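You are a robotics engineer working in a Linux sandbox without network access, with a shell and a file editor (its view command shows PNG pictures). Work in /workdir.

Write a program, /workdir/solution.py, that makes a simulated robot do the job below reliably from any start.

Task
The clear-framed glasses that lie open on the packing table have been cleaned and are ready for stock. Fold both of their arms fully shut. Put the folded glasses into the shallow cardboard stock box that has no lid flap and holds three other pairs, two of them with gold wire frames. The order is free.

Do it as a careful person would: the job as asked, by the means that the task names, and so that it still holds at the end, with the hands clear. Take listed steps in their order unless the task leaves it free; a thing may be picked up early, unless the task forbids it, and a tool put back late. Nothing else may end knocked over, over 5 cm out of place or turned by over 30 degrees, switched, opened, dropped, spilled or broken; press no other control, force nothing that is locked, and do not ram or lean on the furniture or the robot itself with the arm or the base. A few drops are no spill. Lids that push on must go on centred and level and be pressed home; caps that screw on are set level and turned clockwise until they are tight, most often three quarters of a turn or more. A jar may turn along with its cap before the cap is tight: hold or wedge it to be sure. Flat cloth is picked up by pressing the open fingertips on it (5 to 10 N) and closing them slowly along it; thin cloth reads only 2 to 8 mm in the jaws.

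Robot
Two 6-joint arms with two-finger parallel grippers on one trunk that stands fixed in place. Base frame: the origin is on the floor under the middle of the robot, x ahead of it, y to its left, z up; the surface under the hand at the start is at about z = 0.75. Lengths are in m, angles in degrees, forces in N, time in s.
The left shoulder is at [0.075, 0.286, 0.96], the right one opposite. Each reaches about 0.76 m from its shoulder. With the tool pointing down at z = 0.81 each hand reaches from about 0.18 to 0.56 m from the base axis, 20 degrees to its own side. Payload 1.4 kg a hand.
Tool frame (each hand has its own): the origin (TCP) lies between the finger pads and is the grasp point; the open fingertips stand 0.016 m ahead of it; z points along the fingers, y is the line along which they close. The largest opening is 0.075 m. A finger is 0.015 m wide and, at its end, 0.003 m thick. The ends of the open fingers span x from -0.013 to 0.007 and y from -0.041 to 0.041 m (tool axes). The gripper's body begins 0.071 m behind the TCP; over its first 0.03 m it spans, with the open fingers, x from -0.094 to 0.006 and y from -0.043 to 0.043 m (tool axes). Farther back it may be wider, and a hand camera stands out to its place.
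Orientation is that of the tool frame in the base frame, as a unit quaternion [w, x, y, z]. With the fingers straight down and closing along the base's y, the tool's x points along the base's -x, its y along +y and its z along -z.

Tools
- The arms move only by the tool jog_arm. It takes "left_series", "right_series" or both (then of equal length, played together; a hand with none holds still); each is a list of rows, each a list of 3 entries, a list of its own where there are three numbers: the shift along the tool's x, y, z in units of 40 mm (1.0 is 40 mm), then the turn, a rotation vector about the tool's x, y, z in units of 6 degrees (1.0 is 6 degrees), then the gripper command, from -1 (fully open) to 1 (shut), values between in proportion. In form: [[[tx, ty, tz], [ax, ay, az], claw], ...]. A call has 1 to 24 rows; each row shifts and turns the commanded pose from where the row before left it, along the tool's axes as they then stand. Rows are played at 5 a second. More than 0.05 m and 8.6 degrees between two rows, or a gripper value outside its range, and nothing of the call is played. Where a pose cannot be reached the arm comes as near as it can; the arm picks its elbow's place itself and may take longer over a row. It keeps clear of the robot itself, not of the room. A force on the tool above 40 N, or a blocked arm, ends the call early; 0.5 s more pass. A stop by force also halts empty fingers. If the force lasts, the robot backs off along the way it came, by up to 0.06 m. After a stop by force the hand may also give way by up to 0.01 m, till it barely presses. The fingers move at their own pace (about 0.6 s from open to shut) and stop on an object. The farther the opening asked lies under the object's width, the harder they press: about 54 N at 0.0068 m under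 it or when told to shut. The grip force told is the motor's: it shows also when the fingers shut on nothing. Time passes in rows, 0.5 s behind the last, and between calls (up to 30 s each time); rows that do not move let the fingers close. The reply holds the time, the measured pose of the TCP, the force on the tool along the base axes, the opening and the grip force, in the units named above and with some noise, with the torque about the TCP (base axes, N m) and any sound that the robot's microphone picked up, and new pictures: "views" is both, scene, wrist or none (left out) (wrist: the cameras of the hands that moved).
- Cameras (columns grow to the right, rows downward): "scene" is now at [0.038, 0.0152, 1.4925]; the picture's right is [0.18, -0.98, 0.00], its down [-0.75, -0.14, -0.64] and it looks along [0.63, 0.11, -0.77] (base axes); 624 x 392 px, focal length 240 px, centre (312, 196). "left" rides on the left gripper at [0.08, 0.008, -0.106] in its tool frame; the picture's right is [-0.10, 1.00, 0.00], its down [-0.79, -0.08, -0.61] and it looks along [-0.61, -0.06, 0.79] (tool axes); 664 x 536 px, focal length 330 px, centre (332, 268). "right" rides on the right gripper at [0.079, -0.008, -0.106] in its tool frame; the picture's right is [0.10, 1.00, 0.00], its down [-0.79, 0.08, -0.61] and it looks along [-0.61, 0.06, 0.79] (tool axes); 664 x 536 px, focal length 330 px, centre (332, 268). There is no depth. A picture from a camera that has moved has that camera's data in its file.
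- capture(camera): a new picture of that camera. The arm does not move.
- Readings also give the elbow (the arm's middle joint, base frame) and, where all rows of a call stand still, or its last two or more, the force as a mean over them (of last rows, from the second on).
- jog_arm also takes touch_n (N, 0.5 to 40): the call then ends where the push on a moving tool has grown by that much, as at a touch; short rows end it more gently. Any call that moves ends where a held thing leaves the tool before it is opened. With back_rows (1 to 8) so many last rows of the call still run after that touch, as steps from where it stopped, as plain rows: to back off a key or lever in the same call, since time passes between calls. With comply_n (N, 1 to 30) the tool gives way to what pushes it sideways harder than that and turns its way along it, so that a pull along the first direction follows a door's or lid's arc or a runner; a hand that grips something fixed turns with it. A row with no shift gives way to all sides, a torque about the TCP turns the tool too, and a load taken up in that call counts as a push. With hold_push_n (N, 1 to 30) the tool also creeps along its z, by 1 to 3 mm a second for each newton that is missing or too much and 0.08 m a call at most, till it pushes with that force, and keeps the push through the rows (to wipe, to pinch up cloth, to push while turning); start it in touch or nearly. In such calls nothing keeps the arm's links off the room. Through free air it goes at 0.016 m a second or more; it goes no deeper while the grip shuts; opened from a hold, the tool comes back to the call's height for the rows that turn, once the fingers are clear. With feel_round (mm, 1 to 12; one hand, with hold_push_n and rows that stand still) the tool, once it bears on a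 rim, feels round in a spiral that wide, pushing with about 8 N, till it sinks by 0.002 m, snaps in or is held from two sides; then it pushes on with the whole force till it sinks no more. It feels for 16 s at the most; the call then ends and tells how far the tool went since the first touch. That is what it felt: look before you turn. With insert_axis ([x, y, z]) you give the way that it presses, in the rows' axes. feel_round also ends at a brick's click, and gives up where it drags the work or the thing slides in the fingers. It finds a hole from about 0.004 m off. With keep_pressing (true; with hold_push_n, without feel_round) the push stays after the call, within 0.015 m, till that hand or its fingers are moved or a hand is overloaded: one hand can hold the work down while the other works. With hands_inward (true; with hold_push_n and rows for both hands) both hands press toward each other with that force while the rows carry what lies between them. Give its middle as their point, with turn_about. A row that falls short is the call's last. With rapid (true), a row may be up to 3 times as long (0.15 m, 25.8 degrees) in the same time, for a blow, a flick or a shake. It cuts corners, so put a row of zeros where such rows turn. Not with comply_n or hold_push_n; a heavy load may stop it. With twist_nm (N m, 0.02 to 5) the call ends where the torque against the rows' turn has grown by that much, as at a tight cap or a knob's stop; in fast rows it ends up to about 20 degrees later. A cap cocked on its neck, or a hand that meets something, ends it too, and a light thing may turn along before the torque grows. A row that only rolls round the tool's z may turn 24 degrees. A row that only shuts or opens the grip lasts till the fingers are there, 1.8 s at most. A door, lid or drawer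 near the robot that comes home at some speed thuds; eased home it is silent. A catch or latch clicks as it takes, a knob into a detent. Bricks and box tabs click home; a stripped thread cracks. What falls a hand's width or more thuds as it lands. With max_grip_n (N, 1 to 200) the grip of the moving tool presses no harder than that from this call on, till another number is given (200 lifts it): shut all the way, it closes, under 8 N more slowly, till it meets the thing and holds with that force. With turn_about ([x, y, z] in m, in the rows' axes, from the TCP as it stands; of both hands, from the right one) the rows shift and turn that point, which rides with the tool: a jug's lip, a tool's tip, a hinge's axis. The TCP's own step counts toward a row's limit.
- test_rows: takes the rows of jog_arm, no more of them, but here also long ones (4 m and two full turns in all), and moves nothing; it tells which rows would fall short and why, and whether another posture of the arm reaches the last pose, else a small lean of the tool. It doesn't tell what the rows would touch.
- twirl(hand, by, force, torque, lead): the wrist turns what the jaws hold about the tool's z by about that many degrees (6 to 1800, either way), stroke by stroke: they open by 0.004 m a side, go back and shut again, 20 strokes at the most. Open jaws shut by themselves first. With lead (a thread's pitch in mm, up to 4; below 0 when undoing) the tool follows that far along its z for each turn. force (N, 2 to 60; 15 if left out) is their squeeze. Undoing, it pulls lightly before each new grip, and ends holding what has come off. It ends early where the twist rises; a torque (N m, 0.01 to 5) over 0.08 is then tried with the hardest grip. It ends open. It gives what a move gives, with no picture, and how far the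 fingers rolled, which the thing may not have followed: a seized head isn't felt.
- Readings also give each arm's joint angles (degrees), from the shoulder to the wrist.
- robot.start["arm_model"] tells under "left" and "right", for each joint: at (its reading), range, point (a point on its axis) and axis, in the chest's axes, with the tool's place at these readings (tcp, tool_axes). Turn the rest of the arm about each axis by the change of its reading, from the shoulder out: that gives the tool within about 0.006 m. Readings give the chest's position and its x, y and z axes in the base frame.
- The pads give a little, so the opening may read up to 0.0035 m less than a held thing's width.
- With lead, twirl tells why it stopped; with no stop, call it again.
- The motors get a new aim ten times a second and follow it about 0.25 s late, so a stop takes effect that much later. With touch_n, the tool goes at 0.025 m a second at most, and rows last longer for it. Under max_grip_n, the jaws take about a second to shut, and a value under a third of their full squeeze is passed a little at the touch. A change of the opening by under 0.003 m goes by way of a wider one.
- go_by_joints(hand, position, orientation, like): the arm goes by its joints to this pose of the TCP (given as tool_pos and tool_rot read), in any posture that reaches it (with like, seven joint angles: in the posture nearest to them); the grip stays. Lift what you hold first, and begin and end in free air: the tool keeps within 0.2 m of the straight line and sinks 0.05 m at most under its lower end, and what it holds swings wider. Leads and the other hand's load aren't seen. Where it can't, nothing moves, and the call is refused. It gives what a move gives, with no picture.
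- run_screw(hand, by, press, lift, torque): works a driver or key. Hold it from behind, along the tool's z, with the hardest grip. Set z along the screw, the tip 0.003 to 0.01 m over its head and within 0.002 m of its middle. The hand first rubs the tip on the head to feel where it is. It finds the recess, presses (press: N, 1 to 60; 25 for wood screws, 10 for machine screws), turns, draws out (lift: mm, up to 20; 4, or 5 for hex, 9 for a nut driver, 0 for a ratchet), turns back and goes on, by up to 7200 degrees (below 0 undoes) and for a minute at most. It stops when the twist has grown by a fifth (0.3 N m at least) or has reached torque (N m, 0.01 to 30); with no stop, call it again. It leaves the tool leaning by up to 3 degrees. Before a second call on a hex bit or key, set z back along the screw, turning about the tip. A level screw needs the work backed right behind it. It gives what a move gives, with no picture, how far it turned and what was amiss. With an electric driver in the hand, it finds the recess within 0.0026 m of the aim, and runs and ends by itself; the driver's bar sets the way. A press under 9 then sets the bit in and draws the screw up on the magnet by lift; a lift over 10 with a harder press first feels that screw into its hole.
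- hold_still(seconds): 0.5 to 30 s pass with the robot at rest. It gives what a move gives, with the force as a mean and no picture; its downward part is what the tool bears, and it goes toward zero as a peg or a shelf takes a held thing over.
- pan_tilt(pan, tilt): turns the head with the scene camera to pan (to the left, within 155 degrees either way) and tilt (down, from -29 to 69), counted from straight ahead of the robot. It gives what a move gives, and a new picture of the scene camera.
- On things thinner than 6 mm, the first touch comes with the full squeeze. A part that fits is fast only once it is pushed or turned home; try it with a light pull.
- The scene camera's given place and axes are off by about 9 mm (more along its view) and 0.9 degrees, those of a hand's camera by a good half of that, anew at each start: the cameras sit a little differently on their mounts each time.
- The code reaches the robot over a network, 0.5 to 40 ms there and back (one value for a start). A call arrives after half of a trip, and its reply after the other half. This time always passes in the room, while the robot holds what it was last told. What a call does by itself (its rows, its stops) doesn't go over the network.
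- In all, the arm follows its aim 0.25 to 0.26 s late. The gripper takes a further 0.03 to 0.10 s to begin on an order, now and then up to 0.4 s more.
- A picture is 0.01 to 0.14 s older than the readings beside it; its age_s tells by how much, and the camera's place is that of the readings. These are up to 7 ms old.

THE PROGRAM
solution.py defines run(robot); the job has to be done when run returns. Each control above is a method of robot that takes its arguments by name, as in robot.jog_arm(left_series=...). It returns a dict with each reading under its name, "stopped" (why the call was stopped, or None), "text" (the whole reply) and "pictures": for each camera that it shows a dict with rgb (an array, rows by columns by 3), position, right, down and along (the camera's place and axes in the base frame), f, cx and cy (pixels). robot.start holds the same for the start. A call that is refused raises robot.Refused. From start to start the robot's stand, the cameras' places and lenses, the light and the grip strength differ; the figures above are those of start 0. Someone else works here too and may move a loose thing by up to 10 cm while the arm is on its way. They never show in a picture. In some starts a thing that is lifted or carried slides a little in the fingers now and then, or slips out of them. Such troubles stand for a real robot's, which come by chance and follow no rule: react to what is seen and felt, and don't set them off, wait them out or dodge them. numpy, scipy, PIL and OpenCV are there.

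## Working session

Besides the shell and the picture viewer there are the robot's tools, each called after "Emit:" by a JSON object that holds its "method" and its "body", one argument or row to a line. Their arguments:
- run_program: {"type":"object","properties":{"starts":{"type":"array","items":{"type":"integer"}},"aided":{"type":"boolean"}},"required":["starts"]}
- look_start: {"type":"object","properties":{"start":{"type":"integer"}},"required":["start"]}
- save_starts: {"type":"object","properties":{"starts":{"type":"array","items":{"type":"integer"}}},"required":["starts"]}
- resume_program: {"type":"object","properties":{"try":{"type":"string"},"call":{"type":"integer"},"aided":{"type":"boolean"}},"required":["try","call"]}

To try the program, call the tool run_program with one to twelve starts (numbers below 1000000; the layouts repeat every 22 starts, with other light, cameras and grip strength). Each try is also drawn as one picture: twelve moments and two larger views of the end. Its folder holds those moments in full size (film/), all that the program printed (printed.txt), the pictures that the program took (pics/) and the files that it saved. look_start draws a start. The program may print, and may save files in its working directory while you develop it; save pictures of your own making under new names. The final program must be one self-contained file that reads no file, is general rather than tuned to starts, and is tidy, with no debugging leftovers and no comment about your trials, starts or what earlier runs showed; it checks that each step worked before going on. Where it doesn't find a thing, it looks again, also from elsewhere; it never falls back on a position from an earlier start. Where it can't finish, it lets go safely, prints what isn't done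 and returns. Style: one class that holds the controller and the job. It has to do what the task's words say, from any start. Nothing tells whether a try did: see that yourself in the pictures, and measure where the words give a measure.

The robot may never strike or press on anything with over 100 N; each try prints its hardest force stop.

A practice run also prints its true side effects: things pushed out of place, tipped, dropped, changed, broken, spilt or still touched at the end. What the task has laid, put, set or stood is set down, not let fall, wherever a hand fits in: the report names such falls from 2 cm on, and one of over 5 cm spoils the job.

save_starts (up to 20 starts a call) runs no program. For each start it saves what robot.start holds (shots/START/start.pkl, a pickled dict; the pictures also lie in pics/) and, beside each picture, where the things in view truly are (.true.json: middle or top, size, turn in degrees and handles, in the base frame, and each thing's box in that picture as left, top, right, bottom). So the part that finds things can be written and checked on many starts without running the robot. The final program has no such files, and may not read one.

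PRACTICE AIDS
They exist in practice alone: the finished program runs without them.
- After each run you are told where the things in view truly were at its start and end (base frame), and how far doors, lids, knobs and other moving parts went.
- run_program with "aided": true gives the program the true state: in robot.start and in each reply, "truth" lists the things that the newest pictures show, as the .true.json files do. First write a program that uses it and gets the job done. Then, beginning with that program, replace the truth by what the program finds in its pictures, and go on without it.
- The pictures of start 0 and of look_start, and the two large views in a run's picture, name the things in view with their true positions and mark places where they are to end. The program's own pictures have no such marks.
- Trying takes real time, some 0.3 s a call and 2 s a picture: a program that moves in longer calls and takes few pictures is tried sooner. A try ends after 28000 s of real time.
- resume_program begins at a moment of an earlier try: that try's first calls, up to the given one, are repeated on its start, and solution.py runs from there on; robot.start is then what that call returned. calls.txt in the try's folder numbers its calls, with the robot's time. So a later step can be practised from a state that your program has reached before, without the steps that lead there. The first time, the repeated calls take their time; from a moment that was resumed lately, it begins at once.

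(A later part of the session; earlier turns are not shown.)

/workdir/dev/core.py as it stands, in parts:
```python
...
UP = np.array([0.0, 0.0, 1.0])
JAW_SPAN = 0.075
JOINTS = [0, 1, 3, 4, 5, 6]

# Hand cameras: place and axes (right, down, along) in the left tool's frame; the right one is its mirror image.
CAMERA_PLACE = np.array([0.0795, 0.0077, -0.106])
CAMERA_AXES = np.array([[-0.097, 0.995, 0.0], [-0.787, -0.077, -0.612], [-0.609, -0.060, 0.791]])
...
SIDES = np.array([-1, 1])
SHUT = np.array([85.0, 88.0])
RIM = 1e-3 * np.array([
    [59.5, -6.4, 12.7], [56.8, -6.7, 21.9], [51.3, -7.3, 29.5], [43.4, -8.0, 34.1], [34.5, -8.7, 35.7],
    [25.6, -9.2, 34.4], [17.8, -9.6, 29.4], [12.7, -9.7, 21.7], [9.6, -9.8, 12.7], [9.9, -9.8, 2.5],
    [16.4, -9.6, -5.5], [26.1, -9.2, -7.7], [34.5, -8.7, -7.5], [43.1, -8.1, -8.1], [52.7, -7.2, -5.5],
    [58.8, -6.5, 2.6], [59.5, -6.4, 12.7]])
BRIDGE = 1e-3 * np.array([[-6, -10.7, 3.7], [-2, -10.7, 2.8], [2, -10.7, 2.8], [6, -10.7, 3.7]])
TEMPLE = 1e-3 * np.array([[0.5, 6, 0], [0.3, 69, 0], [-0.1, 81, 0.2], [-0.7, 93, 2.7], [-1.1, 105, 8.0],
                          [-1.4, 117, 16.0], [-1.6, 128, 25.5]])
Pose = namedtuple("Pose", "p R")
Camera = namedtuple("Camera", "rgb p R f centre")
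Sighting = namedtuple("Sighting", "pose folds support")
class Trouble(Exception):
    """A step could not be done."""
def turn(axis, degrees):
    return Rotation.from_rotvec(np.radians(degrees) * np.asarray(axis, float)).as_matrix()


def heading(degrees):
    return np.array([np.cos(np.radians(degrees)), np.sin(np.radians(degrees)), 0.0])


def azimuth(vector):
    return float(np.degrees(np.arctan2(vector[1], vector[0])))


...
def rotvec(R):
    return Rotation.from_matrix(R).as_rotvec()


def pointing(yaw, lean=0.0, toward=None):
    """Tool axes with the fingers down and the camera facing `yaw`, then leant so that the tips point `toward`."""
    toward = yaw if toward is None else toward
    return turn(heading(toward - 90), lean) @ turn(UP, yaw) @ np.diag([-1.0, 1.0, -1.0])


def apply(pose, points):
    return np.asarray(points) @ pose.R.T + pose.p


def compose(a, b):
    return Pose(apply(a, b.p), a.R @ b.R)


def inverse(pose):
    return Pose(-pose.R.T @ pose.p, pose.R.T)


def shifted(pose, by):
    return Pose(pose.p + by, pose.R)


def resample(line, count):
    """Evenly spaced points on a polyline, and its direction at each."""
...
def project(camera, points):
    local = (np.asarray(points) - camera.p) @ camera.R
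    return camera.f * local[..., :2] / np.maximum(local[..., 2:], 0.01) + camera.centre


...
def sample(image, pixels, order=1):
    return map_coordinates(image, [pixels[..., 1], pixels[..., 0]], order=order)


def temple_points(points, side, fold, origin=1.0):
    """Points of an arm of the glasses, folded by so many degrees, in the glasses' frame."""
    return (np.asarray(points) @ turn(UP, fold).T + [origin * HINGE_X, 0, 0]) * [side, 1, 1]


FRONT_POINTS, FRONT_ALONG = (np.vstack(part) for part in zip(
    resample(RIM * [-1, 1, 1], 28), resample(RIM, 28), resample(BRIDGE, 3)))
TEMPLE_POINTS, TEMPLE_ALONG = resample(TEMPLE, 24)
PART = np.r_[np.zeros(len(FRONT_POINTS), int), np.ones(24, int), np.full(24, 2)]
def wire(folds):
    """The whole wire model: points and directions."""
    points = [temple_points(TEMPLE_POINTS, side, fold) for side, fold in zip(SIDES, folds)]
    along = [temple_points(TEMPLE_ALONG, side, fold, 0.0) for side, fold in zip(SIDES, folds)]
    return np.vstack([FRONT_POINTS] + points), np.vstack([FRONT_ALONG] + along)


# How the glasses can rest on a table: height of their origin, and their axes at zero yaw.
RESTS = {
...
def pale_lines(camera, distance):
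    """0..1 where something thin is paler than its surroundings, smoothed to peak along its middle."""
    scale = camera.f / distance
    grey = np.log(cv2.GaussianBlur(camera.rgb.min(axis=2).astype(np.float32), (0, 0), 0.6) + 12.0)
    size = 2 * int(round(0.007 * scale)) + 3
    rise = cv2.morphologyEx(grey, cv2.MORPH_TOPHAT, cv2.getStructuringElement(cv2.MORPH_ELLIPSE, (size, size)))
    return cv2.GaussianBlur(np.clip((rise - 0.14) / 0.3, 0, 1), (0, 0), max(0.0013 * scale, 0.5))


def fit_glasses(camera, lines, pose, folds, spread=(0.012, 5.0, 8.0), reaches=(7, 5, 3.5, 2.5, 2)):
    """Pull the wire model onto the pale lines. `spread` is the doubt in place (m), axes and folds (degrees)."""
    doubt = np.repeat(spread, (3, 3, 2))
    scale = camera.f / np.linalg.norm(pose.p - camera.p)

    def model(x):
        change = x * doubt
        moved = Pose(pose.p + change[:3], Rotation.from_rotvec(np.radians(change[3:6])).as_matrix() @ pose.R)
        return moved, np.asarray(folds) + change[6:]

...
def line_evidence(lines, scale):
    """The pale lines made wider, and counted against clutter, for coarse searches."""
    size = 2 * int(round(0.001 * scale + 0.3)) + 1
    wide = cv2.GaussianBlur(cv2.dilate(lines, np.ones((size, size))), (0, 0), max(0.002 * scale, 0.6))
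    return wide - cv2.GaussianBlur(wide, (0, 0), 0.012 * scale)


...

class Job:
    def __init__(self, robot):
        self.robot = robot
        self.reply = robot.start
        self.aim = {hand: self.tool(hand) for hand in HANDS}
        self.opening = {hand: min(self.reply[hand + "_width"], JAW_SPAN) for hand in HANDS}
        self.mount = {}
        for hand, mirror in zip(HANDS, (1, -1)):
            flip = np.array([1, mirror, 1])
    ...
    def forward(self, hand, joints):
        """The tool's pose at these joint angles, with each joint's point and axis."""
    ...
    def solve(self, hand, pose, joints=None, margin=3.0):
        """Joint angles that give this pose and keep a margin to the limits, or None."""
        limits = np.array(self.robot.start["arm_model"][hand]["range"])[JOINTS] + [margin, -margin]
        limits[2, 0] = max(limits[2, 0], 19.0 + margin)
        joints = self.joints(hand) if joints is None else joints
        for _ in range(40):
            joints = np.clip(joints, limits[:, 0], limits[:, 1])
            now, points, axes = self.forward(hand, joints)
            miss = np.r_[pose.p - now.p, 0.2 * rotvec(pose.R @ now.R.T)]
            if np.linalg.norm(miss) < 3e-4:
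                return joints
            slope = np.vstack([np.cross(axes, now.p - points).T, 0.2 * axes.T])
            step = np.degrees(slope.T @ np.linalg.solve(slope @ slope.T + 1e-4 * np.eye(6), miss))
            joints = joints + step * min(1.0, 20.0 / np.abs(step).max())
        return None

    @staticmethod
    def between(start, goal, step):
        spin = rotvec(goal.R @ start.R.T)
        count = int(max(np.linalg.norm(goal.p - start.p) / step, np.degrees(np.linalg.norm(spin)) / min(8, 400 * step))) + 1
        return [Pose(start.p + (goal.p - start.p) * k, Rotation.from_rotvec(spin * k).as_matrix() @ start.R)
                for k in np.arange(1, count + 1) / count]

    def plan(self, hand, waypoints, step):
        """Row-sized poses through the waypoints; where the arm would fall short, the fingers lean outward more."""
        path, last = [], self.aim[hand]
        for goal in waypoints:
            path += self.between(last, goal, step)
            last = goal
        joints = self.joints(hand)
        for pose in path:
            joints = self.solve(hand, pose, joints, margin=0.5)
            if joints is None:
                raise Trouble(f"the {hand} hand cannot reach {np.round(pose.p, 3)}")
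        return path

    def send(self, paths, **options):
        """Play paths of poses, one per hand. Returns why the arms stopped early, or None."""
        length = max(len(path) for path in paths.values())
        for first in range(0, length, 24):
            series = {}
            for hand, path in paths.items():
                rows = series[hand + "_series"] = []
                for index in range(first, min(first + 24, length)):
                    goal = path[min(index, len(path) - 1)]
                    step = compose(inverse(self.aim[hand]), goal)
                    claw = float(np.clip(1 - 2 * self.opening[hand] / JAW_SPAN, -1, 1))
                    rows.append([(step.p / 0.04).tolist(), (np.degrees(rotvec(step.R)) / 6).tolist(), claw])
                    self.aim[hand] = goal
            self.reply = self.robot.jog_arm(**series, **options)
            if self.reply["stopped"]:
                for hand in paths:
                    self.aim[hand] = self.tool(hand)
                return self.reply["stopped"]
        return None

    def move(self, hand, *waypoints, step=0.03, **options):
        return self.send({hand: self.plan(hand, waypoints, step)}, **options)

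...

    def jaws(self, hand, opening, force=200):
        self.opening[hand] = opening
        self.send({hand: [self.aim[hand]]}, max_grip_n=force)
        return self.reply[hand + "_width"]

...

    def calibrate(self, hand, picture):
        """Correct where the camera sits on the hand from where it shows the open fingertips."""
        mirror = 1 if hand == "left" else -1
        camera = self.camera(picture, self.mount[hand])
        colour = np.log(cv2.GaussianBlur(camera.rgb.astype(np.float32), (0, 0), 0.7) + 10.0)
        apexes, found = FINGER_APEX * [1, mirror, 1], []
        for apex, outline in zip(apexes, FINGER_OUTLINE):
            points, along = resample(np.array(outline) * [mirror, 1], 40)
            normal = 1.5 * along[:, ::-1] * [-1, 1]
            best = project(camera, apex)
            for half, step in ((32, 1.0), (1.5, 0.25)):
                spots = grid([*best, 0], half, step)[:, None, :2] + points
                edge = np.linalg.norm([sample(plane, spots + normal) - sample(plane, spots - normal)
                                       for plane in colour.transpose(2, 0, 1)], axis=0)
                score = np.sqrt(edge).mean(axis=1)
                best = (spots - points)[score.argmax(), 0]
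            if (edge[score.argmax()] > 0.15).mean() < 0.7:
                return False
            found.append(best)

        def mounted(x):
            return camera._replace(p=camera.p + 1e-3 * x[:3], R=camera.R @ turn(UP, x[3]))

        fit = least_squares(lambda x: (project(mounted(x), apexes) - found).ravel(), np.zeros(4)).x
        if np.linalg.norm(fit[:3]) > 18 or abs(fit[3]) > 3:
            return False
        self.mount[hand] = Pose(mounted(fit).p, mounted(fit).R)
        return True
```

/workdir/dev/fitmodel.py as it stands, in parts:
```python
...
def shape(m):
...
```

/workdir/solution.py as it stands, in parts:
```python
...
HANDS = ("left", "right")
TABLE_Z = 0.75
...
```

View /workdir/tmp/a.png

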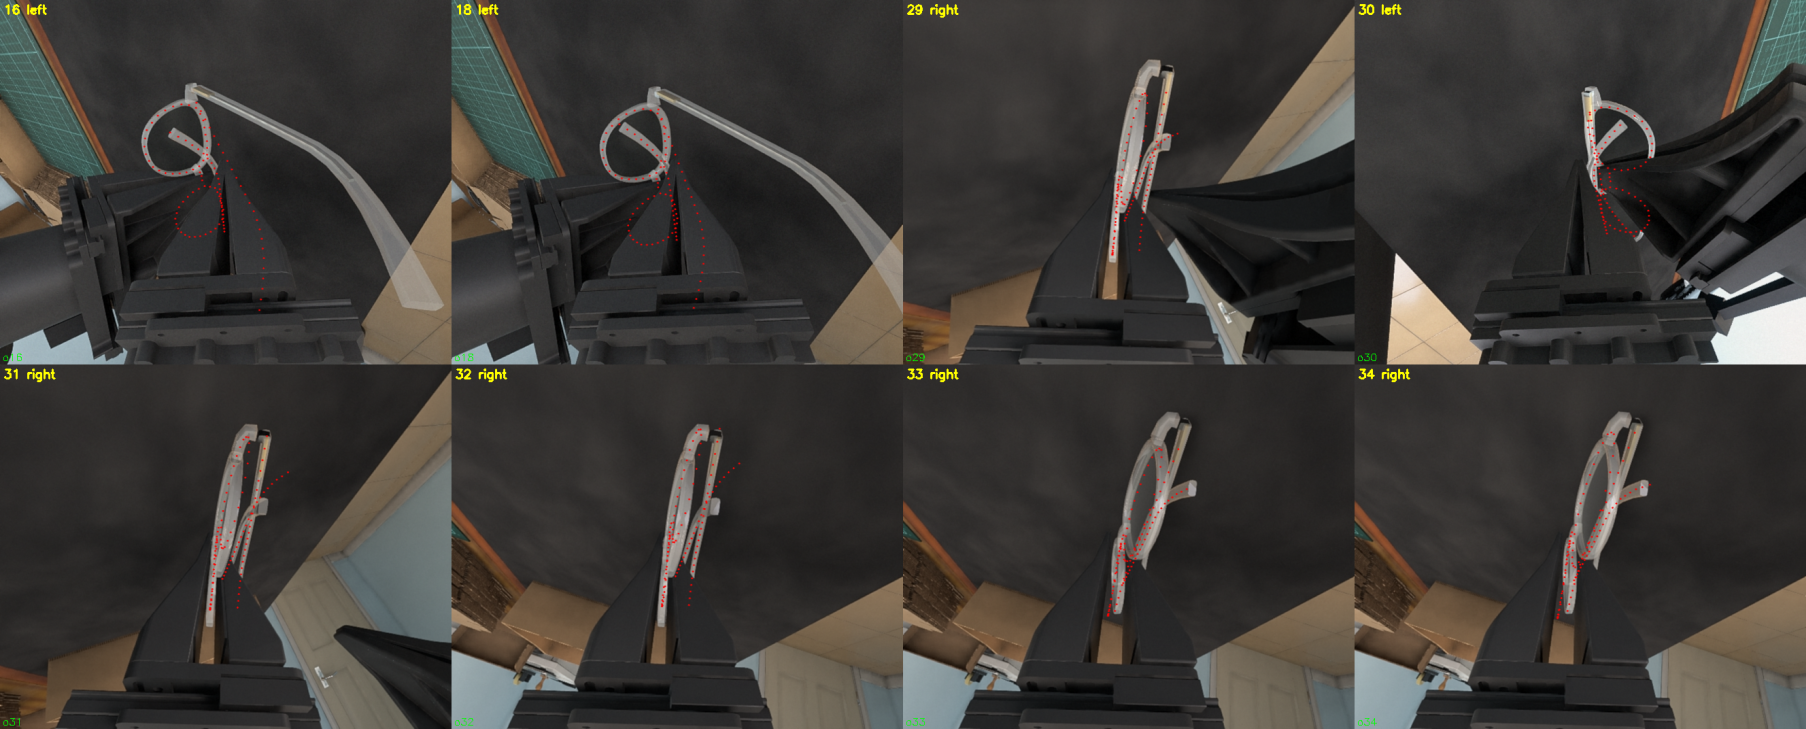

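```bash
cd /workdir
python3 - <<'E'
import pickle,cv2,sys
sys.path.insert(0,'dev')
from core import *
n,c,r,t=pickle.load(open('runs/010_start0/v01.pkl','rb')); cam=Camera(*c)
im=cam.rgb[:,:,::-1]; L=pale_lines(cam,.9)
a=cv2.resize(im[20:260,190:560],None,fx=3,fy=3,interpolation=cv2.INTER_CUBIC); b=cv2.resize((L[20:260,190:560]*255).astype('uint8'),None,fx=2,fy=2)
b=cv2.copyMakeBorder(cv2.cvtColor(b,cv2.COLOR_GRAY2BGR),0,240,0,0,0)
cv2.imwrite('tmp/a.png',np.hstack([a,b]))
for x in t:
    if 'box' in x['name'] or 'glasses' in x['name']: print(x['name'],x.get('centre'),x.get('top'),x.get('size'),x.get('yaw'),x.get('tilt'))
E
```

```text
clear glasses [0.568, -0.16, 0.773] None [0.137, 0.047, 0.016] -129.0 84
left stock box None [0.694, 0.086, 0.753] [0.154, 0.238] -135.0 None
```

View /workdir/tmp/a.png

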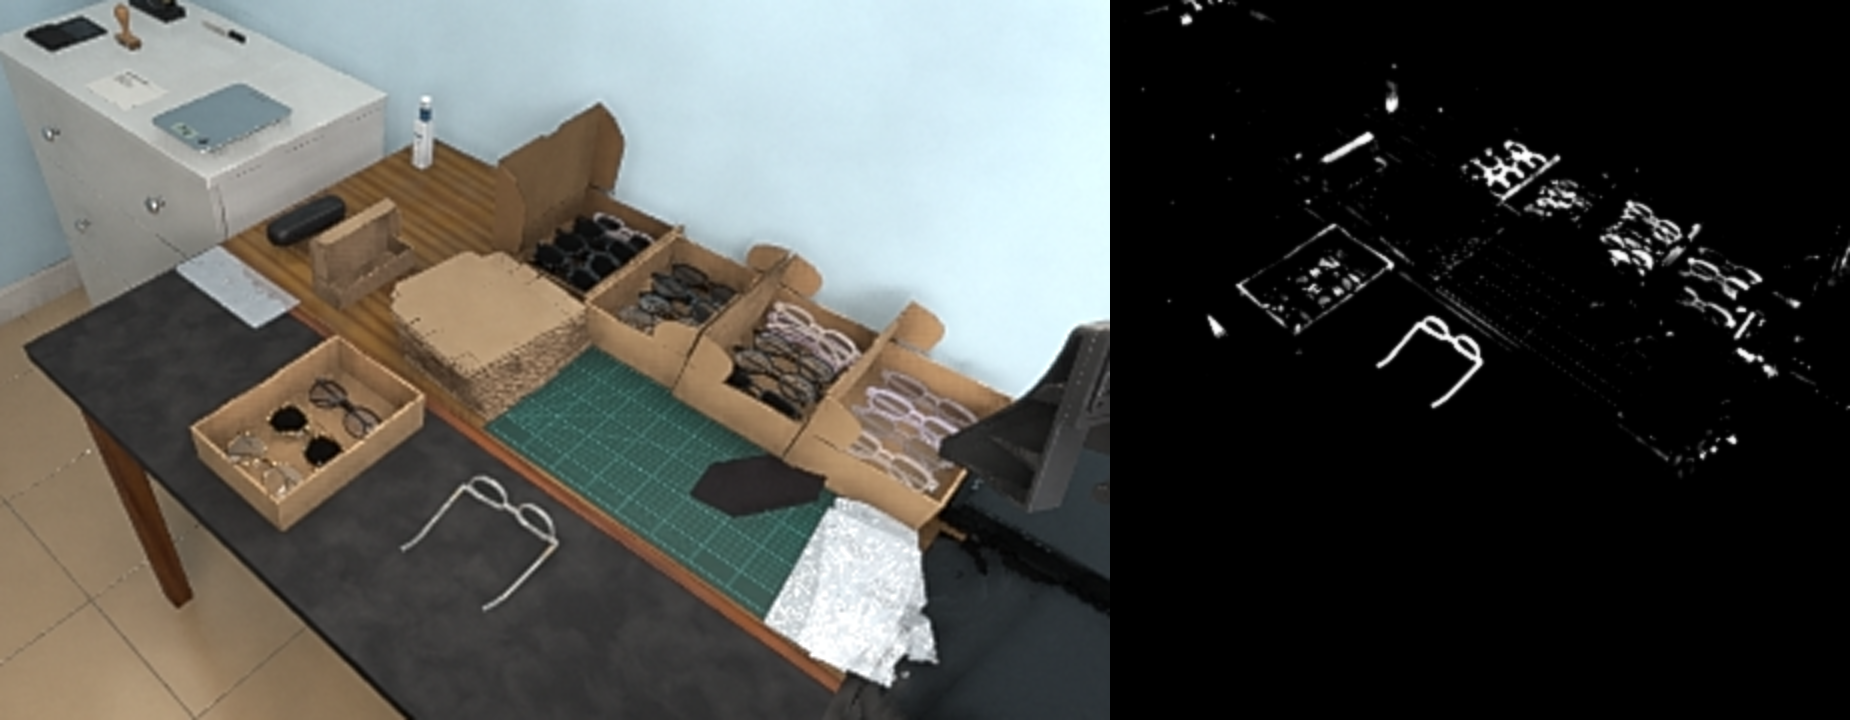

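```bash
cd /workdir && cp dev/core.py dev/core_v1.py && mkdir -p src && python3 - <<'E'
s=open('dev/core.py').read()
a=s.index('# How the glasses can rest'); b=s.index('class Job:')
head=s[:a]
head=head.replace('Camera = namedtuple("Camera", "rgb p R f centre")','Camera = namedtuple("Camera", "rgb p R f centre tool opening")')
head=head.replace('''TEMPLE = 1e-3''','''END_PIECE = 1e-3 * np.array([[61.5, -6.2, 0.5], [65.5, -5.2, 0.2], [67.0, -2.5, 0]])
TEMPLE = 1e-3''')
head=head.replace('''resample(RIM, 28), resample(BRIDGE, 3)))''','''resample(RIM, 28), resample(BRIDGE, 3),
    resample(END_PIECE * [-1, 1, 1], 3), resample(END_PIECE, 3)))''')
open('src/a_head.py','w').write(head)
E
cat > src/b_vision.py <<'E'
FOLD_CHOICES = np.arange(0.0, 89.0, 2.75)
FOLDED_TEMPLES = np.array([[temple_points(TEMPLE_POINTS[1::2], side, fold) for fold in FOLD_CHOICES] for side in SIDES])


def standing(folds):
    """The glasses upside down at zero yaw: they lean back until an arm lies on the table."""
    lean = np.interp(min(folds), (0, 45, 70, 80, 85), (5.8, 7.0, 10.0, 14.0, 19.0))
    return Pose(np.array([0, 0, 0.0095 - 0.00017 * lean]), turn([1, 0, 0], -lean))


def visible(camera, points):
    """Which points are in the picture and not behind the fingers that the camera rides on."""
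    pixels = project(camera, points)
    inside = ((pixels > 2) & (pixels < np.array(camera.rgb.shape[1::-1]) - 3)).all(axis=-1)
    if camera.tool is None:
        return inside
    eye, local = apply(inverse(camera.tool), camera.p), apply(inverse(camera.tool), points)
    share = (eye[0] - FINGER_EDGE) / np.maximum(eye[0] - local[..., 0], 1e-6)
    crossing = eye + share[..., None] * (local - eye)
    up, out = TIP[2] - crossing[..., 2], np.abs(crossing[..., 1]) - camera.opening / 2
    return inside & ~((share < 1) & (up > -0.002) & (out < 0.005 + 0.3 * up) & ((out > -0.004) | (up > 0.07)))


def pale_lines(camera, distance):
    """0..1 where something thin is paler than its surroundings, smoothed to peak along its middle."""
    scale = camera.f / distance
    grey = np.log(cv2.GaussianBlur(camera.rgb.min(axis=2).astype(np.float32), (0, 0), 0.6) + 12.0)
    size = 2 * int(round(0.007 * scale)) + 3
    rise = cv2.morphologyEx(grey, cv2.MORPH_TOPHAT, cv2.getStructuringElement(cv2.MORPH_ELLIPSE, (size, size)))
    return cv2.GaussianBlur(np.clip((rise - 0.14) / 0.3, 0, 1), (0, 0), max(0.0013 * scale, 0.5))


def line_evidence(lines, scale):
    """The pale lines made wider, and counted against clutter, for coarse searches."""
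    size = 2 * int(round(0.001 * scale + 0.3)) + 1
    wide = cv2.GaussianBlur(cv2.dilate(lines, np.ones((size, size))), (0, 0), max(0.002 * scale, 0.6))
    return wide - cv2.GaussianBlur(wide, (0, 0), 0.012 * scale)


def grid(centre, half, step):
    offsets = np.arange(-half, half + step / 2, step)
    x, y = np.meshgrid(centre[0] + offsets, centre[1] + offsets)
    return np.stack([x.ravel(), y.ravel(), np.full(x.size, centre[2])], axis=1)


def nudged(pose, change):
    """The pose shifted by the first three numbers and turned by the next three (degrees)."""
    return Pose(pose.p + change[:3], Rotation.from_rotvec(np.radians(change[3:6])).as_matrix() @ pose.R)


def picture_normals(camera, points, along):
    at = project(camera, points)
    tangent = project(camera, points + 1e-3 * along) - at
    return at, tangent[:, ::-1] * [-1, 1] / (np.linalg.norm(tangent, axis=1, keepdims=True) + 1e-9)


def pull(pixels, x, target, normal, usable, noise):
    """Robust steps on the unit-free unknowns x that bring pixels(x) onto their targets along the normals."""
    for _ in range(3):
        now = pixels(x)
        miss = ((now - target) * normal).sum(axis=1)
        slope = np.stack([((pixels(x + 0.01 * e) - now) * normal).sum(axis=1) / 0.01 for e in np.eye(len(x))], axis=1)
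        weight = usable / (noise ** 2 + miss ** 2) / 4
        x = x - np.linalg.solve(slope.T @ (weight[:, None] * slope) + np.eye(len(x)), slope.T @ (weight * miss) + x)
    return x


def fit_glasses(camera, lines, pose, folds, spread, reaches=(7, 5, 3.5, 2.5, 2)):
    """Pull the wire model onto the pale lines. `spread` is the doubt in place (m), axes and folds (degrees)."""
    doubt = np.repeat(spread, (3, 3, 2))
    scale = camera.f / np.linalg.norm(pose.p - camera.p)

    def model(x):
        return nudged(pose, x * doubt), np.clip(folds + (x * doubt)[6:], -5, SHUT + 3)

    def pixels(x):
        moved, angles = model(x)
        return project(camera, apply(moved, wire(angles)[0]))

    x = np.zeros(8)
    for reach in reaches:
        moved, angles = model(x)
        points, along = wire(angles)
        points = apply(moved, points)
        at, normal = picture_normals(camera, points, along @ moved.R.T)
        steps = np.linspace(-1, 1, 41) * max(reach * 1e-3 * scale, 1.5)
        profile = sample(lines, at[:, None] + normal[:, None] * steps[:, None])
        peak = (profile[:, 1:-1] >= profile[:, :-2]) & (profile[:, 1:-1] > profile[:, 2:]) & (profile[:, 1:-1] > 0.3)
        offset = steps[1:-1][np.where(peak, np.abs(steps[1:-1]), np.inf).argmin(axis=1)]
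        shown = visible(camera, points)
        close = (np.linalg.norm(at[:, None] - at, axis=2) < 0.0048 * scale) & shown
        merged = (close & (np.linalg.norm(points[:, None] - points, axis=2) > 0.009)).any(axis=1)
        usable = shown * peak.any(axis=1) * np.where(merged, 0.1, 1.0)
        x = pull(pixels, x, at + normal * offset[:, None], normal, usable, max(0.00025 * reach * scale, 0.4))
    moved, angles = model(x)
    shown = visible(camera, apply(moved, wire(angles)[0]))
    on_line = sample(lines, pixels(x)) > 0.4
    support = [(on_line & shown)[PART == part].sum() / max(shown[PART == part].sum(), least)
               for part, least in enumerate((20, 5, 5))]
    return Sighting(moved, angles, np.array(support))


def match_glasses(camera, trials, folds, spread):
    """The best fit of the glasses from trials of (axes, places); `folds` is what the arms are thought to be at."""
    distance = np.linalg.norm(trials[0][1].mean(axis=0) - camera.p)
    lines = pale_lines(camera, distance)
    wide = line_evidence(lines, camera.f / distance)
    doubt = np.minimum(0.02 * ((FOLD_CHOICES - folds[:, None]) / spread[2]) ** 2, 0.15)
    found = []
    for R, places in trials:
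        front = sample(wide, project(camera, places[:, None] + FRONT_POINTS[::2] @ R.T), 0).mean(axis=1)
        best = np.argsort(-front)[:50]
        arms = sample(wide, project(camera, places[best, None, None, None] + FOLDED_TEMPLES @ R.T), 0).mean(axis=3)
        score = front[best] + 0.5 * (arms - doubt).max(axis=2).sum(axis=1)
        i = score.argmax()
        found.append((score[i], Pose(places[best[i]], R), FOLD_CHOICES[(arms[i] - doubt).argmax(axis=1)]))
    found.sort(key=lambda entry: -entry[0])
    fits = [fit_glasses(camera, lines, *entry[1:], spread) for entry in found[:4]]
    best = max(fits, key=lambda fit: sample(lines, project(camera, apply(fit.pose, wire(fit.folds)[0]))).mean())
    return fit_glasses(camera, lines, best.pose, best.folds, spread, (3, 2, 2))


def trials_near(camera, pose, slack):
    """Poses within `slack` of this one, sideways and in depth as the camera sees it."""
    ray = (pose.p - camera.p) / np.linalg.norm(pose.p - camera.p)
    shifts = grid(np.zeros(3), slack, 0.002)[:, :2] @ np.linalg.svd(ray[None])[2][1:]
    return [(pose.R, pose.p[None])] + [(turn(ray, roll) @ pose.R, pose.p + depth * ray + shifts)
                                       for depth in (-slack / 2, 0, slack / 2) for roll in (-4, 0, 4)]


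def trials_on_table(rest, places, yaws):
    return [(turn(UP, yaw) @ rest.R, places + rest.p) for yaw in yaws]


E
python3 - <<'E'
s=open('/workdir/src/a_head.py').read()
s=s.replace('''JOINTS = [0, 1, 3, 4, 5, 6]
''','''JOINTS = [0, 1, 3, 4, 5, 6]
TIP = np.array([0.001, 0.0, 0.016])     # the fingertips in the tool frame
FINGER_EDGE = 0.007                     # tool x of the fingers' straight edge
''')
open('/workdir/src/a_head.py','w').write(s)
s=open('/workdir/dev/core.py').read()
c=s[s.index('class Job:'):]
a=c.index('    def plan(self'); b=c.index('    def send(self')
c=c[:a]+'''    def plan(self, hand, waypoints, step):
        """Row-sized poses on straight lines through the waypoints, all checked for reach."""
        path, last = [], self.aim[hand]
        for goal in waypoints:
            path += self.between(last, goal, step)
            last = goal
        joints = self.joints(hand)
        for pose in path:
            joints = self.solve(hand, pose, joints, margin=0.0)
            if joints is None:
                raise Trouble(f"the {hand} hand cannot reach {np.round(pose.p, 3)}")
        return path

    def swing(self, hand, goal, step=0.035):
        """Row-sized poses of a free move in which all joints turn evenly."""
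        start, end = self.solve(hand, self.aim[hand], self.joints(hand), margin=0.0), self.solve(hand, goal)
        if end is None:
            raise Trouble(f"the {hand} hand cannot reach {np.round(goal.p, 3)}")
        start = self.joints(hand) if start is None else start
        path = [self.aim[hand]]
        for share in np.linspace(0, 1, int(np.abs(end - start).max() / 4) + 2)[1:]:
            path += self.between(path[-1], self.forward(hand, start + share * (end - start))[0], step)
        return path[1:]

'''+c[b:]
c=c.replace('''        joints = self.joints(hand) if joints is None else joints
''','''        if joints is None:
            joints = np.array(self.robot.start["arm_model"][hand]["at"])[JOINTS] * [0, 1, 1, 0.5, 1, 0]
''')
a=c.index('    def move(self'); b=c.index('    def jaws(self')
c=c[:a]+'''    def play(self, paths):
        stopped = self.send(paths)
        if stopped:
            raise Trouble(f"a move was stopped ({stopped})")

    def move(self, hand, *waypoints, step=0.02):
        self.play({hand: self.plan(hand, waypoints, step)})

    def guide(self, hand, *waypoints, step=0.01, tolerance=0.0015):
        """An exact move: the command leads the soft joints until they have come to the last waypoint."""
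        goal = waypoints[-1]
        self.move(hand, *[shifted(pose, self.aim[hand].p - self.tool(hand).p) for pose in waypoints], step=step)
        for _ in range(4):
            miss = goal.p - self.tool(hand).p
            lead = self.aim[hand].p + 0.8 * miss - goal.p
            if np.linalg.norm(miss) < tolerance or np.linalg.norm(lead) > 0.022:
                break
            self.move(hand, shifted(goal, lead))
        miss = compose(inverse(goal), self.tool(hand))
        if np.linalg.norm(miss.p) > 0.005 + tolerance or np.degrees(np.linalg.norm(rotvec(miss.R))) > 5:
            raise Trouble(f"something holds the {hand} hand back")

'''+c[b:]
a=c.index('    @staticmethod\n    def camera('); b=c.index('    def calibrate(')
c=c[:a]+'''    @staticmethod
    def camera(picture, pose=None, tool=None, opening=0.0):
        pose = pose or Pose(np.array(picture["position"]), np.c_[picture["right"], picture["down"], picture["along"]])
        return Camera(np.asarray(picture["rgb"]), pose.p, pose.R, picture["f"],
                      np.array([picture["cx"], picture["cy"]]) - 0.5, tool, opening)

    def look(self, name):
        self.reply = self.robot.hold_still(seconds=0.5)
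        picture = self.robot.capture(camera=name)["pictures"][name]
        if name == "scene":
            return self.camera(picture)
        tool = self.tool(name)
        return self.camera(picture, compose(tool, self.mount[name]), tool, self.reply[name + "_width"])

'''+c[b:]
open('/workdir/src/c_arms.py','w').write(c)
E
cat > src/d_job.py <<'E'

    def track(self, hand, glasses, slack, spread=(0.012, 5.0, 6.0)):
        camera = self.look(hand)
        return match_glasses(camera, trials_near(camera, glasses.pose, slack), glasses.folds, spread)

    def park(self, *hands):
        self.play({hand: self.swing(hand, Pose(np.array([0.36, 0.40 if hand == "left" else -0.40, 1.12]), pointing(15, 62)))
                   for hand in hands})
E
cat > dev/mock.py <<'E'
import sys,pickle,glob
exec(''.join(open(f).read() for f in sorted(glob.glob('/workdir/src/*.py'))))
np.set_printoptions(precision=3,suppress=True,linewidth=170)
class _R: pass
def mock(s=0):
    r=_R(); r.start=pickle.load(open(f'/workdir/shots/{s}/start.pkl','rb')); return Job(r)
def load(run,i):
    n,c,r,t=pickle.load(open(glob.glob(f'/workdir/runs/{run}*')[0]+f'/v{i:02d}.pkl','rb'))
    if len(c)==5:
        tool=None
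        if n!='scene':
            w,x,y,z=r[n+'_tool_rot']; tool=Pose(np.array(r[n+'_tool_pos']),Rotation.from_quat([x,y,z,w]).as_matrix())
        c=(*c,tool,r.get(n+'_width',0))
    elif c[5] is not None: c=(*c[:5],Pose(*c[5]),c[6])
    return Camera(*c),t
E
cat > tmp/ik.py <<'E'
exec(open('/workdir/dev/mock.py').read())
j=mock(0)
print(np.array(j.robot.start['arm_model']['left']['range'])[JOINTS].tolist(), j.robot.start['arm_model']['left']['at'])
def tip_at(p,R): return Pose(np.asarray(p)-R@TIP,R)
def push(side, fold, z=-.004):
    Rp = pointing(90 - 90 * side, 58, -90)
    n = temple_points([-1, 0, 0], side, fold, 0.0)
    p = temple_points([0, .097, z], side, fold) - n * .002
    return Pose(p - Rp @ [.007, 0, .016], Rp)
grip=tip_at([-.014,-.0097,.009],pointing(0,15))
for tilt in (10,):
  for r in (.48,.5,.52,.55,.58,.6):
    row=[]
    for az in (-60,-52,-44,-36,-28):
        W=np.array([.06,.3,.775])+r*heading(az); G=Pose(W,turn(UP,az+90)@turn([1,0,0],tilt))
        S=compose(Pose(np.r_[W[:2],.75],turn(UP,az+90)),standing([85,88]))
        ok=lambda h,p:'1' if j.solve(h,p) is not None else '.'
        row.append(ok('right',compose(G,grip))+ok('right',compose(S,grip))+ok('right',compose(S,shifted(grip,[0,0,.06])))+'|'+''.join(ok('left',compose(G,shifted(push(s,f),d))) for s in (1,-1) for f,d in ((-10,[0,.04,.06]),(-10,0),(88,0)))+'|'+''.join(ok('left',compose(S,shifted(grip,[0,0,h]))) for h in (0,.05,.09)))
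    print(tilt,r,'  '.join(row))
for L,c in enumerate(((.694,.086),(.694,.156),(.623,.156),(.658,.121))):
  for d in (-.1,-.05,0,.1):
    p=np.array([*c,.76])+.047*heading(135); p=p-d*heading(azimuth(p-[.06,.3,0]))
    print(L,d,[min([b for b in range(0,70,2) if j.solve('left',compose(Pose(p+[0,0,h],turn(UP,45)@turn([1,0,0],-b)),grip)) is not None],default=None) for h in (0,.04,.08,.12)])
E
python3 tmp/ik.py
```

```text
[[-148.0, 173.0], [-88.0, 118.0], [2.0, 175.0], [-88.0, 88.0], [2.0, 178.0], [-118.0, 118.0]] [42.76, 14.22, 0.0, 84.0, 81.49, 90.3, 42.59]
10 0.48 111|111111|111  111|111111|111  111|111111|111  111|111111|111  .11|111111|111
10 0.5 111|111111|111  111|111111|111  111|111111|111  111|111111|111  .11|111111|111
10 0.52 111|111111|111  111|111111|111  111|111111|111  111|111111|111  .11|111111|111
10 0.55 111|111111|111  111|111111|111  111|111111|111  111|111111|111  .11|111111|111
10 0.58 111|111111|111  111|111111|111  111|111111|111  .11|111111|111  ...|111111|111
10 0.6 111|111111|111  111|111111|111  111|111111|111  .11|111111|111  ...|111111|111
0 -0.1 [52, 52, 52, 54]
0 -0.05 [36, 36, 38, 40]
0 0 [22, 24, 26, 28]
0 0.1 [0, 0, 2, 6]
1 -0.1 [48, 50, 50, 52]
1 -0.05 [32, 34, 36, 38]
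1 0 [18, 20, 22, 26]
1 0.1 [0, 0, 0, 2]
2 -0.1 [26, 28, 30, 32]
2 -0.05 [14, 14, 18, 20]
2 0 [0, 2, 6, 8]
2 0.1 [0, 0, 0, 0]
3 -0.1 [38, 38, 40, 42]
3 -0.05 [24, 26, 28, 30]
3 0 [12, 12, 16, 18]
3 0.1 [0, 0, 0, 0]
```

```bash
cd /workdir && cat > src/d_job.py <<'E'

    def track(self, hand, glasses, slack, spread=(0.012, 5.0, 6.0)):
        """Look for the glasses near where they are thought to be."""
        camera = self.look(hand)
        seen = match_glasses(camera, trials_near(camera, glasses.pose, slack), glasses.folds, spread)
        self.note(camera, seen, hand)
        return seen

    def note(self, camera, seen, tag):
        pass

    def park(self, *hands):
        self.play({hand: self.swing(hand, Pose(np.array([0.36, 0.40 if hand == "left" else -0.40, 1.12]), pointing(15, 62)))
                   for hand in hands})

    # ---------------------------------------------------------------- holding the glasses

    def pinch(self, hand, glasses, grip):
        """Take the standing glasses by the rim beside the bridge."""
        self.opening[hand] = 0.03
        self.play({hand: self.swing(hand, compose(glasses.pose, shifted(grip, [0.0, 0.01, 0.095])))})
        camera = self.look(hand)
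        yaws = azimuth(glasses.pose.R[:, 0]) + np.arange(-16, 17, 4)
        places = grid([*glasses.pose.p[:2], TABLE_Z], 0.06, 0.003)
        glasses = match_glasses(camera, trials_on_table(standing(glasses.folds), places, yaws), glasses.folds, (0.012, 5, 6))
        self.note(camera, glasses, hand)
        for height, spread in ((0.055, 0.012), (0.022, 0.006), (0.0, 0.003)):
            self.guide(hand, compose(glasses.pose, shifted(grip, [0, 0, height])))
            glasses = self.track(hand, glasses, 0.012, (spread, 500 * spread, 4))
        self.guide(hand, compose(glasses.pose, grip))
        self.jaws(hand, 0.0, GRIP_FORCE)
        self.held = Sighting(inverse(grip), glasses.folds, glasses.support)
        self.check_hold(hand)

    def check_hold(self, hand, folds=None, doubt=3.0):
        """See how the glasses sit in the fingers now; returns them as seen in the base frame."""
        folds = self.held.folds if folds is None else folds
        expected = Sighting(compose(self.tool(hand), self.held.pose), folds, None)
        seen = self.track(hand, expected, 0.006, (0.003, 3.0, doubt))
        self.held = seen._replace(pose=compose(inverse(self.tool(hand)), seen.pose))
        return seen

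    def carry(self, hand, *poses, step=0.012):
        self.guide(hand, *[compose(pose, inverse(self.held.pose)) for pose in poses], step=step, tolerance=0.002)

    def release(self, hand):
        self.jaws(hand, 0.016, GRIP_FORCE)
        self.move(hand, compose(self.aim[hand], Pose(np.array([0, 0, -0.06]), np.eye(3))), step=0.01)

    # ---------------------------------------------------------------- folding

    def fold_arm(self, side):
        """Push one arm of the glasses shut with the left fingertips while the right hand holds the frame."""
        k = (side + 1) // 2
        glasses = self.check_hold("right")
        start = glasses.folds[k] - 14
        self.move("left", compose(glasses.pose, Pose(np.array([0, 0.17, 0.09]), pointing(-90, 50, -90))),
                  compose(glasses.pose, shifted(pusher(side, start), [0, 0.04, 0.06])), step=0.03)
        glasses = self.track("left", glasses, 0.036, (0.012, 5, 3))
        for height in (0.045, 0.0):
            self.guide("left", compose(glasses.pose, shifted(pusher(side, start), [0, 0, height])))
            glasses = self.track("left", glasses, 0.012, (0.008, 4, 3))
        at = start
        for goal in (50, 75, SHUT[k] - 2, SHUT[k] + 2):
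            self.guide("left", *[compose(glasses.pose, pusher(side, fold)) for fold in np.r_[np.arange(at, goal, 5)[1:], goal]])
            at = goal
            folds = self.held.folds.copy()
            folds[k] = min(goal, SHUT[k])
            folds = self.check_hold("right", folds, 8).folds
            glasses = self.track("left", glasses._replace(folds=folds), 0.008, (0.004, 2, 3))
        self.move("left", *[compose(glasses.pose, shifted(pusher(side, at), away)) for away in ([0, 0.025, 0], [0, 0.07, 0.04])], step=0.015)
        self.check_hold("right")
E
python3 - <<'E'
s=open('/workdir/src/b_vision.py').read()
s+='''def pinching(lean):
    """The tool's pose in the glasses' frame when it holds the rim beside the bridge, leaning along the frame."""
    R = pointing(0, lean)
    return Pose(np.array([-0.014, -0.0097, 0.009]) - R @ TIP, R)


def pusher(side, fold):
    """The tool's pose in the glasses' frame when the straight edge of its shut fingers touches an arm from behind."""
    R = pointing(90 - 90 * side, 58, -90)
    return Pose(temple_points([0.002, 0.097, -0.004], side, fold) - R @ [FINGER_EDGE, 0, TIP[2]], R)


'''
open('/workdir/src/b_vision.py','w').write(s)
s=open('/workdir/src/a_head.py').read()
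s=s.replace('JOINTS = [','GRIP_FORCE = 15\nJOINTS = [',1)
open('/workdir/src/a_head.py','w').write(s)
E
cat > dev/dbg.py <<'E'


import pickle, traceback
np.set_printoptions(precision=4, suppress=True, linewidth=170)


class Dev(Job):
    verbose = True
    def __init__(self, robot):
        super().__init__(robot)
        self.n = 0; self.truth = robot.start.get("truth")
        cap = robot.capture
        class R:
            def __getattr__(_, k): return getattr(robot, k)
            def capture(_, **kw):
                o = cap(**kw); self.truth = o.get("truth"); return o
        self.robot = R()

    def look(self, name):
        cam = super().look(name); self.n += 1
        c = (*cam[:5], None if cam.tool is None else tuple(cam.tool), cam.opening)
        pickle.dump((name, c, {k: v for k, v in self.reply.items() if k != "pictures"}, self.truth), open(f"v{self.n:02d}.pkl", "wb"))
        return cam

    def tr(self):
        if not self.truth: return ""
        g = [t for t in self.truth if t["name"] == "clear glasses"]
        out = [f"G{t['centre']} y{t['yaw']} t{t['tilt']}" for t in g]
        for n in ("left temple arm", "right temple arm"):
            c = [t for t in self.truth if t["name"] == n and g and 0.06 < np.linalg.norm(np.array(t["pivot"]) - g[0]["centre"]) < 0.075]
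            if c: out.append(f"{n[0]}={c[0]['now']}")
        return " ".join(out)

    def draw(self, cam, pts, tag):
        im = cam.rgb[:, :, ::-1].copy()
        for u, v in zip(project(cam, pts), visible(cam, pts)):
            cv2.circle(im, tuple(np.round(np.clip(u, -999, 999) * 8).astype(int)), 6, (0, 0, 255) if v else (255, 100, 0), -1, cv2.LINE_AA, 3)
        cv2.putText(im, f"{self.n} {tag}", (5, 20), 0, .6, (0, 255, 255), 2)
        cv2.imwrite(f"o{self.n:02d}.png", im)

    def note(self, cam, s, tag):
        self.draw(cam, apply(s.pose, wire(s.folds)[0]), tag)
        self.say(f"[{self.n}] t{self.reply['t']} {tag} p{s.pose.p} yaw {azimuth(s.pose.R[:,0]):.1f} z{s.pose.R[:,2].round(2)} folds{s.folds.round(1)} sup{s.support.round(2)} | {self.tr()}")

    def say(self, text):
        open("log.txt", "a").write(text + "\n")

    def state(self, h, goal=None, tag=""):
        goal = goal or self.aim[h]; t = self.tool(h)
        self.say(f"   {tag} {h} p{t.p} err{(1e3*(t.p-goal.p)).round(1)} {np.degrees(rotvec(t.R@goal.R.T)).round(1)} lead{(1e3*(self.aim[h].p-goal.p)).round(0)} F{self.reply[h+'_force']} w{self.reply[h+'_width']} g{self.reply[h+'_grasp_force']} {self.reply['stopped'] or ''}")

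    def guide(self, hand, *w, **k):
        try: super().guide(hand, *w, **k)
        finally: self.state(hand, w[-1])

    def jaws(self, hand, *a, **k):
        r = super().jaws(hand, *a, **k); self.state(hand, tag="jaws"); return r
E
cat > dev/e7.py <<'E'


def run(robot):
    j = Dev(robot)
    try: go(j)
    except Exception: j.say(traceback.format_exc()); print(traceback.format_exc())

def go(j):
    j.park(*HANDS)
    j.say(str(([j.calibrate(h, j.robot.capture(camera=h)["pictures"][h]) for h in HANDS], [j.mount[h].p for h in HANDS])))
    j.robot.pan_tilt(pan=0, tilt=54)
    cam = j.look("scene")
    box = [t for t in j.truth if t["name"] == "left stock box"][0]["top"]
    s = match_glasses(cam, trials_on_table(standing([0, 0]), grid([.5, -.1, TABLE_Z], .25, .005), range(0, 360, 6)), np.zeros(2), (.003, 2, 20))
    j.note(cam, s, "scene")
    j.pinch("right", s, pinching(15))
    now = compose(j.tool("right"), j.held.pose)
    sh = np.array([.06, .3, TABLE_Z]); az = azimuth(now.p - sh)
    spot = Pose(sh + .55 * heading(az), turn(UP, az + 90))
    j.carry("right", shifted(now, [0, 0, .015]), compose(spot, Pose(np.array([0, 0, .024]), turn([1, 0, 0], 10))))
    j.jaws("left", 0, 10)
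    j.play({"left": j.swing("left", compose(spot, Pose(np.array([0, .2, .14]), pointing(-90, 40, -90))))})
    for side in (1, -1): j.fold_arm(side)
    j.move("left", shifted(j.aim["left"], spot.R @ [0, .05, .05])); j.park("left")
    down = compose(spot, standing(j.held.folds))
    j.carry("right", shifted(down, [0, 0, .012])); j.check_hold("right")
    j.carry("right", down, step=.005); s = j.check_hold("right")
    j.release("right"); s = j.track("right", s, .012); j.park("right")
    cam = j.look("scene")
    s = match_glasses(cam, trials_on_table(standing(SHUT), grid([.5, -.1, TABLE_Z], .25, .005), range(0, 360, 6)), SHUT, (.003, 2, 20))
    j.note(cam, s, "scene")
    j.pinch("left", s._replace(pose=down, folds=SHUT), pinching(15))
    now = compose(j.tool("left"), j.held.pose)
    R = turn(UP, 45) @ turn([1, 0, 0], -28); p = np.array(box) + .047 * heading(135) + .005 * heading(-45)
    j.carry("left", shifted(now, [0, 0, .03]), Pose(now.p + [0, 0, .085], R)); j.check_hold("left")
    for h in (.11, .075, .05, .035, .025, .015):
        j.carry("left", Pose(p + [0, 0, h], R)); j.check_hold("left")
    j.release("left"); j.look("left"); j.move("left", shifted(j.aim["left"], [-.02, .01, .05])); j.look("left"); j.park("left"); j.look("scene")
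E
cat src/*.py dev/dbg.py dev/e7.py > solution.py; python3 -c "import ast;ast.parse(open('solution.py').read())"
```

```text
(no output)
```

Emit:
{"method": "run_program", "body": {
  "starts": [3],
  "aided": true
}}

```text
start 3: the program ran to its end; ended at 63 s after 54 calls; force stops 0; side effects: clear glasses is still touched; clear glasses right is still touched; picture: runs/011_start3/film.png
truly, at the start (base frame, m): right temple arm middle [0.524, -0.032, 0.758], turned to 0.5 degrees (shut 88.0, open 0.0); left temple arm middle [0.442, -0.129, 0.757], turned to 4.0 degrees (shut 85.0, open 0.0); clear glasses middle [0.533, -0.124, 0.773], turned -129.0 degrees; left stock box top [0.658, 0.121, 0.753], turned -135.0 degrees; gold wire glasses middle [0.601, 0.179, 0.766], turned -133.0 degrees; left temple arm middle [0.605, 0.169, 0.755], turned to 85.0 degrees (shut 85.0, open 0.0); clear plastic bag middle [0.441, -0.494, 0.753], its own corners [[0.391, -0.394, 0.755], [0.333, -0.465, 0.751], [0.496, -0.597, 0.751], [0.554, -0.526, 0.755]], 100% lying open; right temple arm middle [0.612, 0.176, 0.761], turned to 87.6 degrees (shut 88.0, open 0.0); clear plastic bag middle [0.423, -0.514, 0.758], its own corners [[0.362, -0.42, 0.759], [0.313, -0.497, 0.762], [0.488, -0.612, 0.753], [0.538, -0.535, 0.759]], 100% lying open; clear plastic bag middle [0.426, -0.515, 0.755], its own corners [[0.351, -0.432, 0.754], [0.315, -0.516, 0.764], [0.505, -0.601, 0.753], [0.543, -0.518, 0.759]], 100% lying open
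truly, at the end (base frame, m): right temple arm middle [0.474, -0.012, 0.789], turned to 34.1 degrees (shut 88.0, open 0.0); left temple arm middle [0.396, -0.061, 0.794], turned to 5.5 degrees (shut 85.0, open 0.0); clear glasses middle [0.487, -0.074, 0.791], turned -139.0 degrees; left stock box top [0.658, 0.121, 0.753], turned -135.0 degrees; corner tab middle [0.748, -0.088, 0.804], turned to 0.0 degrees (shut 0.0, open 90.0); corner tab middle [0.75, -0.086, 0.807], turned to 5.0 degrees (shut 0.0, open 90.0); gold wire glasses middle [0.601, 0.179, 0.766], turned -133.0 degrees; left stock box middle [0.658, 0.121, 0.779], turned -135.0 degrees; gold pilot sunglasses middle [0.65, 0.13, 0.766], turned -137.0 degrees; brown oval glasses middle [0.7, 0.08, 0.766], turned -135.0 degrees; box near end wall middle [0.784, -0.058, 0.803], turned to 0.0 degrees (shut 0.0, open 90.0); box near end wall middle [0.786, -0.057, 0.806], turned to 3.0 degrees (shut 0.0, open 90.0); cutting mat middle [0.632, -0.37, 0.751], turned -135.0 degrees; box front wall middle [0.807, -0.165, 0.804], turned to 0.0 degrees (shut 0.0, open 90.0); box front wall middle [0.809, -0.164, 0.806], turned to -0.0 degrees (shut 0.0, open 90.0); corner tab middle [0.823, -0.03, 0.803], turned to 0.0 degrees (shut 0.0, open 90.0)
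truly, parts that move: right temple arm turns from 88 (shut) to 0 (open) degrees: 0.5 at the start, 0.5 to 0.5 on the way, 0.5 at the end; left temple arm turns from 85 (shut) to 0 (open) degrees: 4 at the start, 4 to 4 on the way, 4 at the end; left temple arm turns from 85 (shut) to 0 (open) degrees: 85 at the start, 85 to 85 on the way, 85 at the end; right temple arm turns from 88 (shut) to 0 (open) degrees: 87.6 at the start, 87.6 to 87.6 on the way, 87.6 at the end; right temple arm turns from 88 (shut) to 0 (open) degrees: 0.5 at the start, 0.4 to 34.1 on the way, 34.1 at the end; left temple arm turns from 85 (shut) to 0 (open) degrees: 4 at the start, 4 to 5.5 on the way, 5.5 at the end; corner tab turns from 0 (shut) to 90 (open) degrees: 0 at the start, 0 to 0 on the way, 0 at the end; corner tab turns from 0 (shut) to 90 (open) degrees: 5 at the start, 0 to 5 on the way, 5 at the end
Traceback (most recent call last):
  File "solution.py", line 590, in run
    try: go(j)
         ~~^^^
  File "solution.py", line 608, in go
    for side in (1, -1): j.fold_arm(side)
                         ~~~~~~~~~~^^^^^^
  File "solution.py", line 521, in fold_arm
    self.guide("left", *[compose(glasses.pose, pusher(side, fold)) for fold in np.r_[np.arange(at, goal, 5)[1:], goal]])
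    ~~~~~~~~~~^^^^^^^^^^^^^^^^^^^^^^^^^^^^^^^^^^^^^^^^^^^^^^^^^^^^^^^^^^^^^^^^^^^^^^^^^^^^^^^^^^^^^^^^^^^^^^^^^^^^^^^^^^
  File "solution.py", line 581, in guide
    try: super().guide(hand, *w, **k)
         ~~~~~~~~~~~~~^^^^^^^^^^^^^^^
  File "solution.py", line 406, in guide
    raise Trouble(f"something holds the {hand} hand back")
<run_path>.Trouble: something holds the left hand back
```

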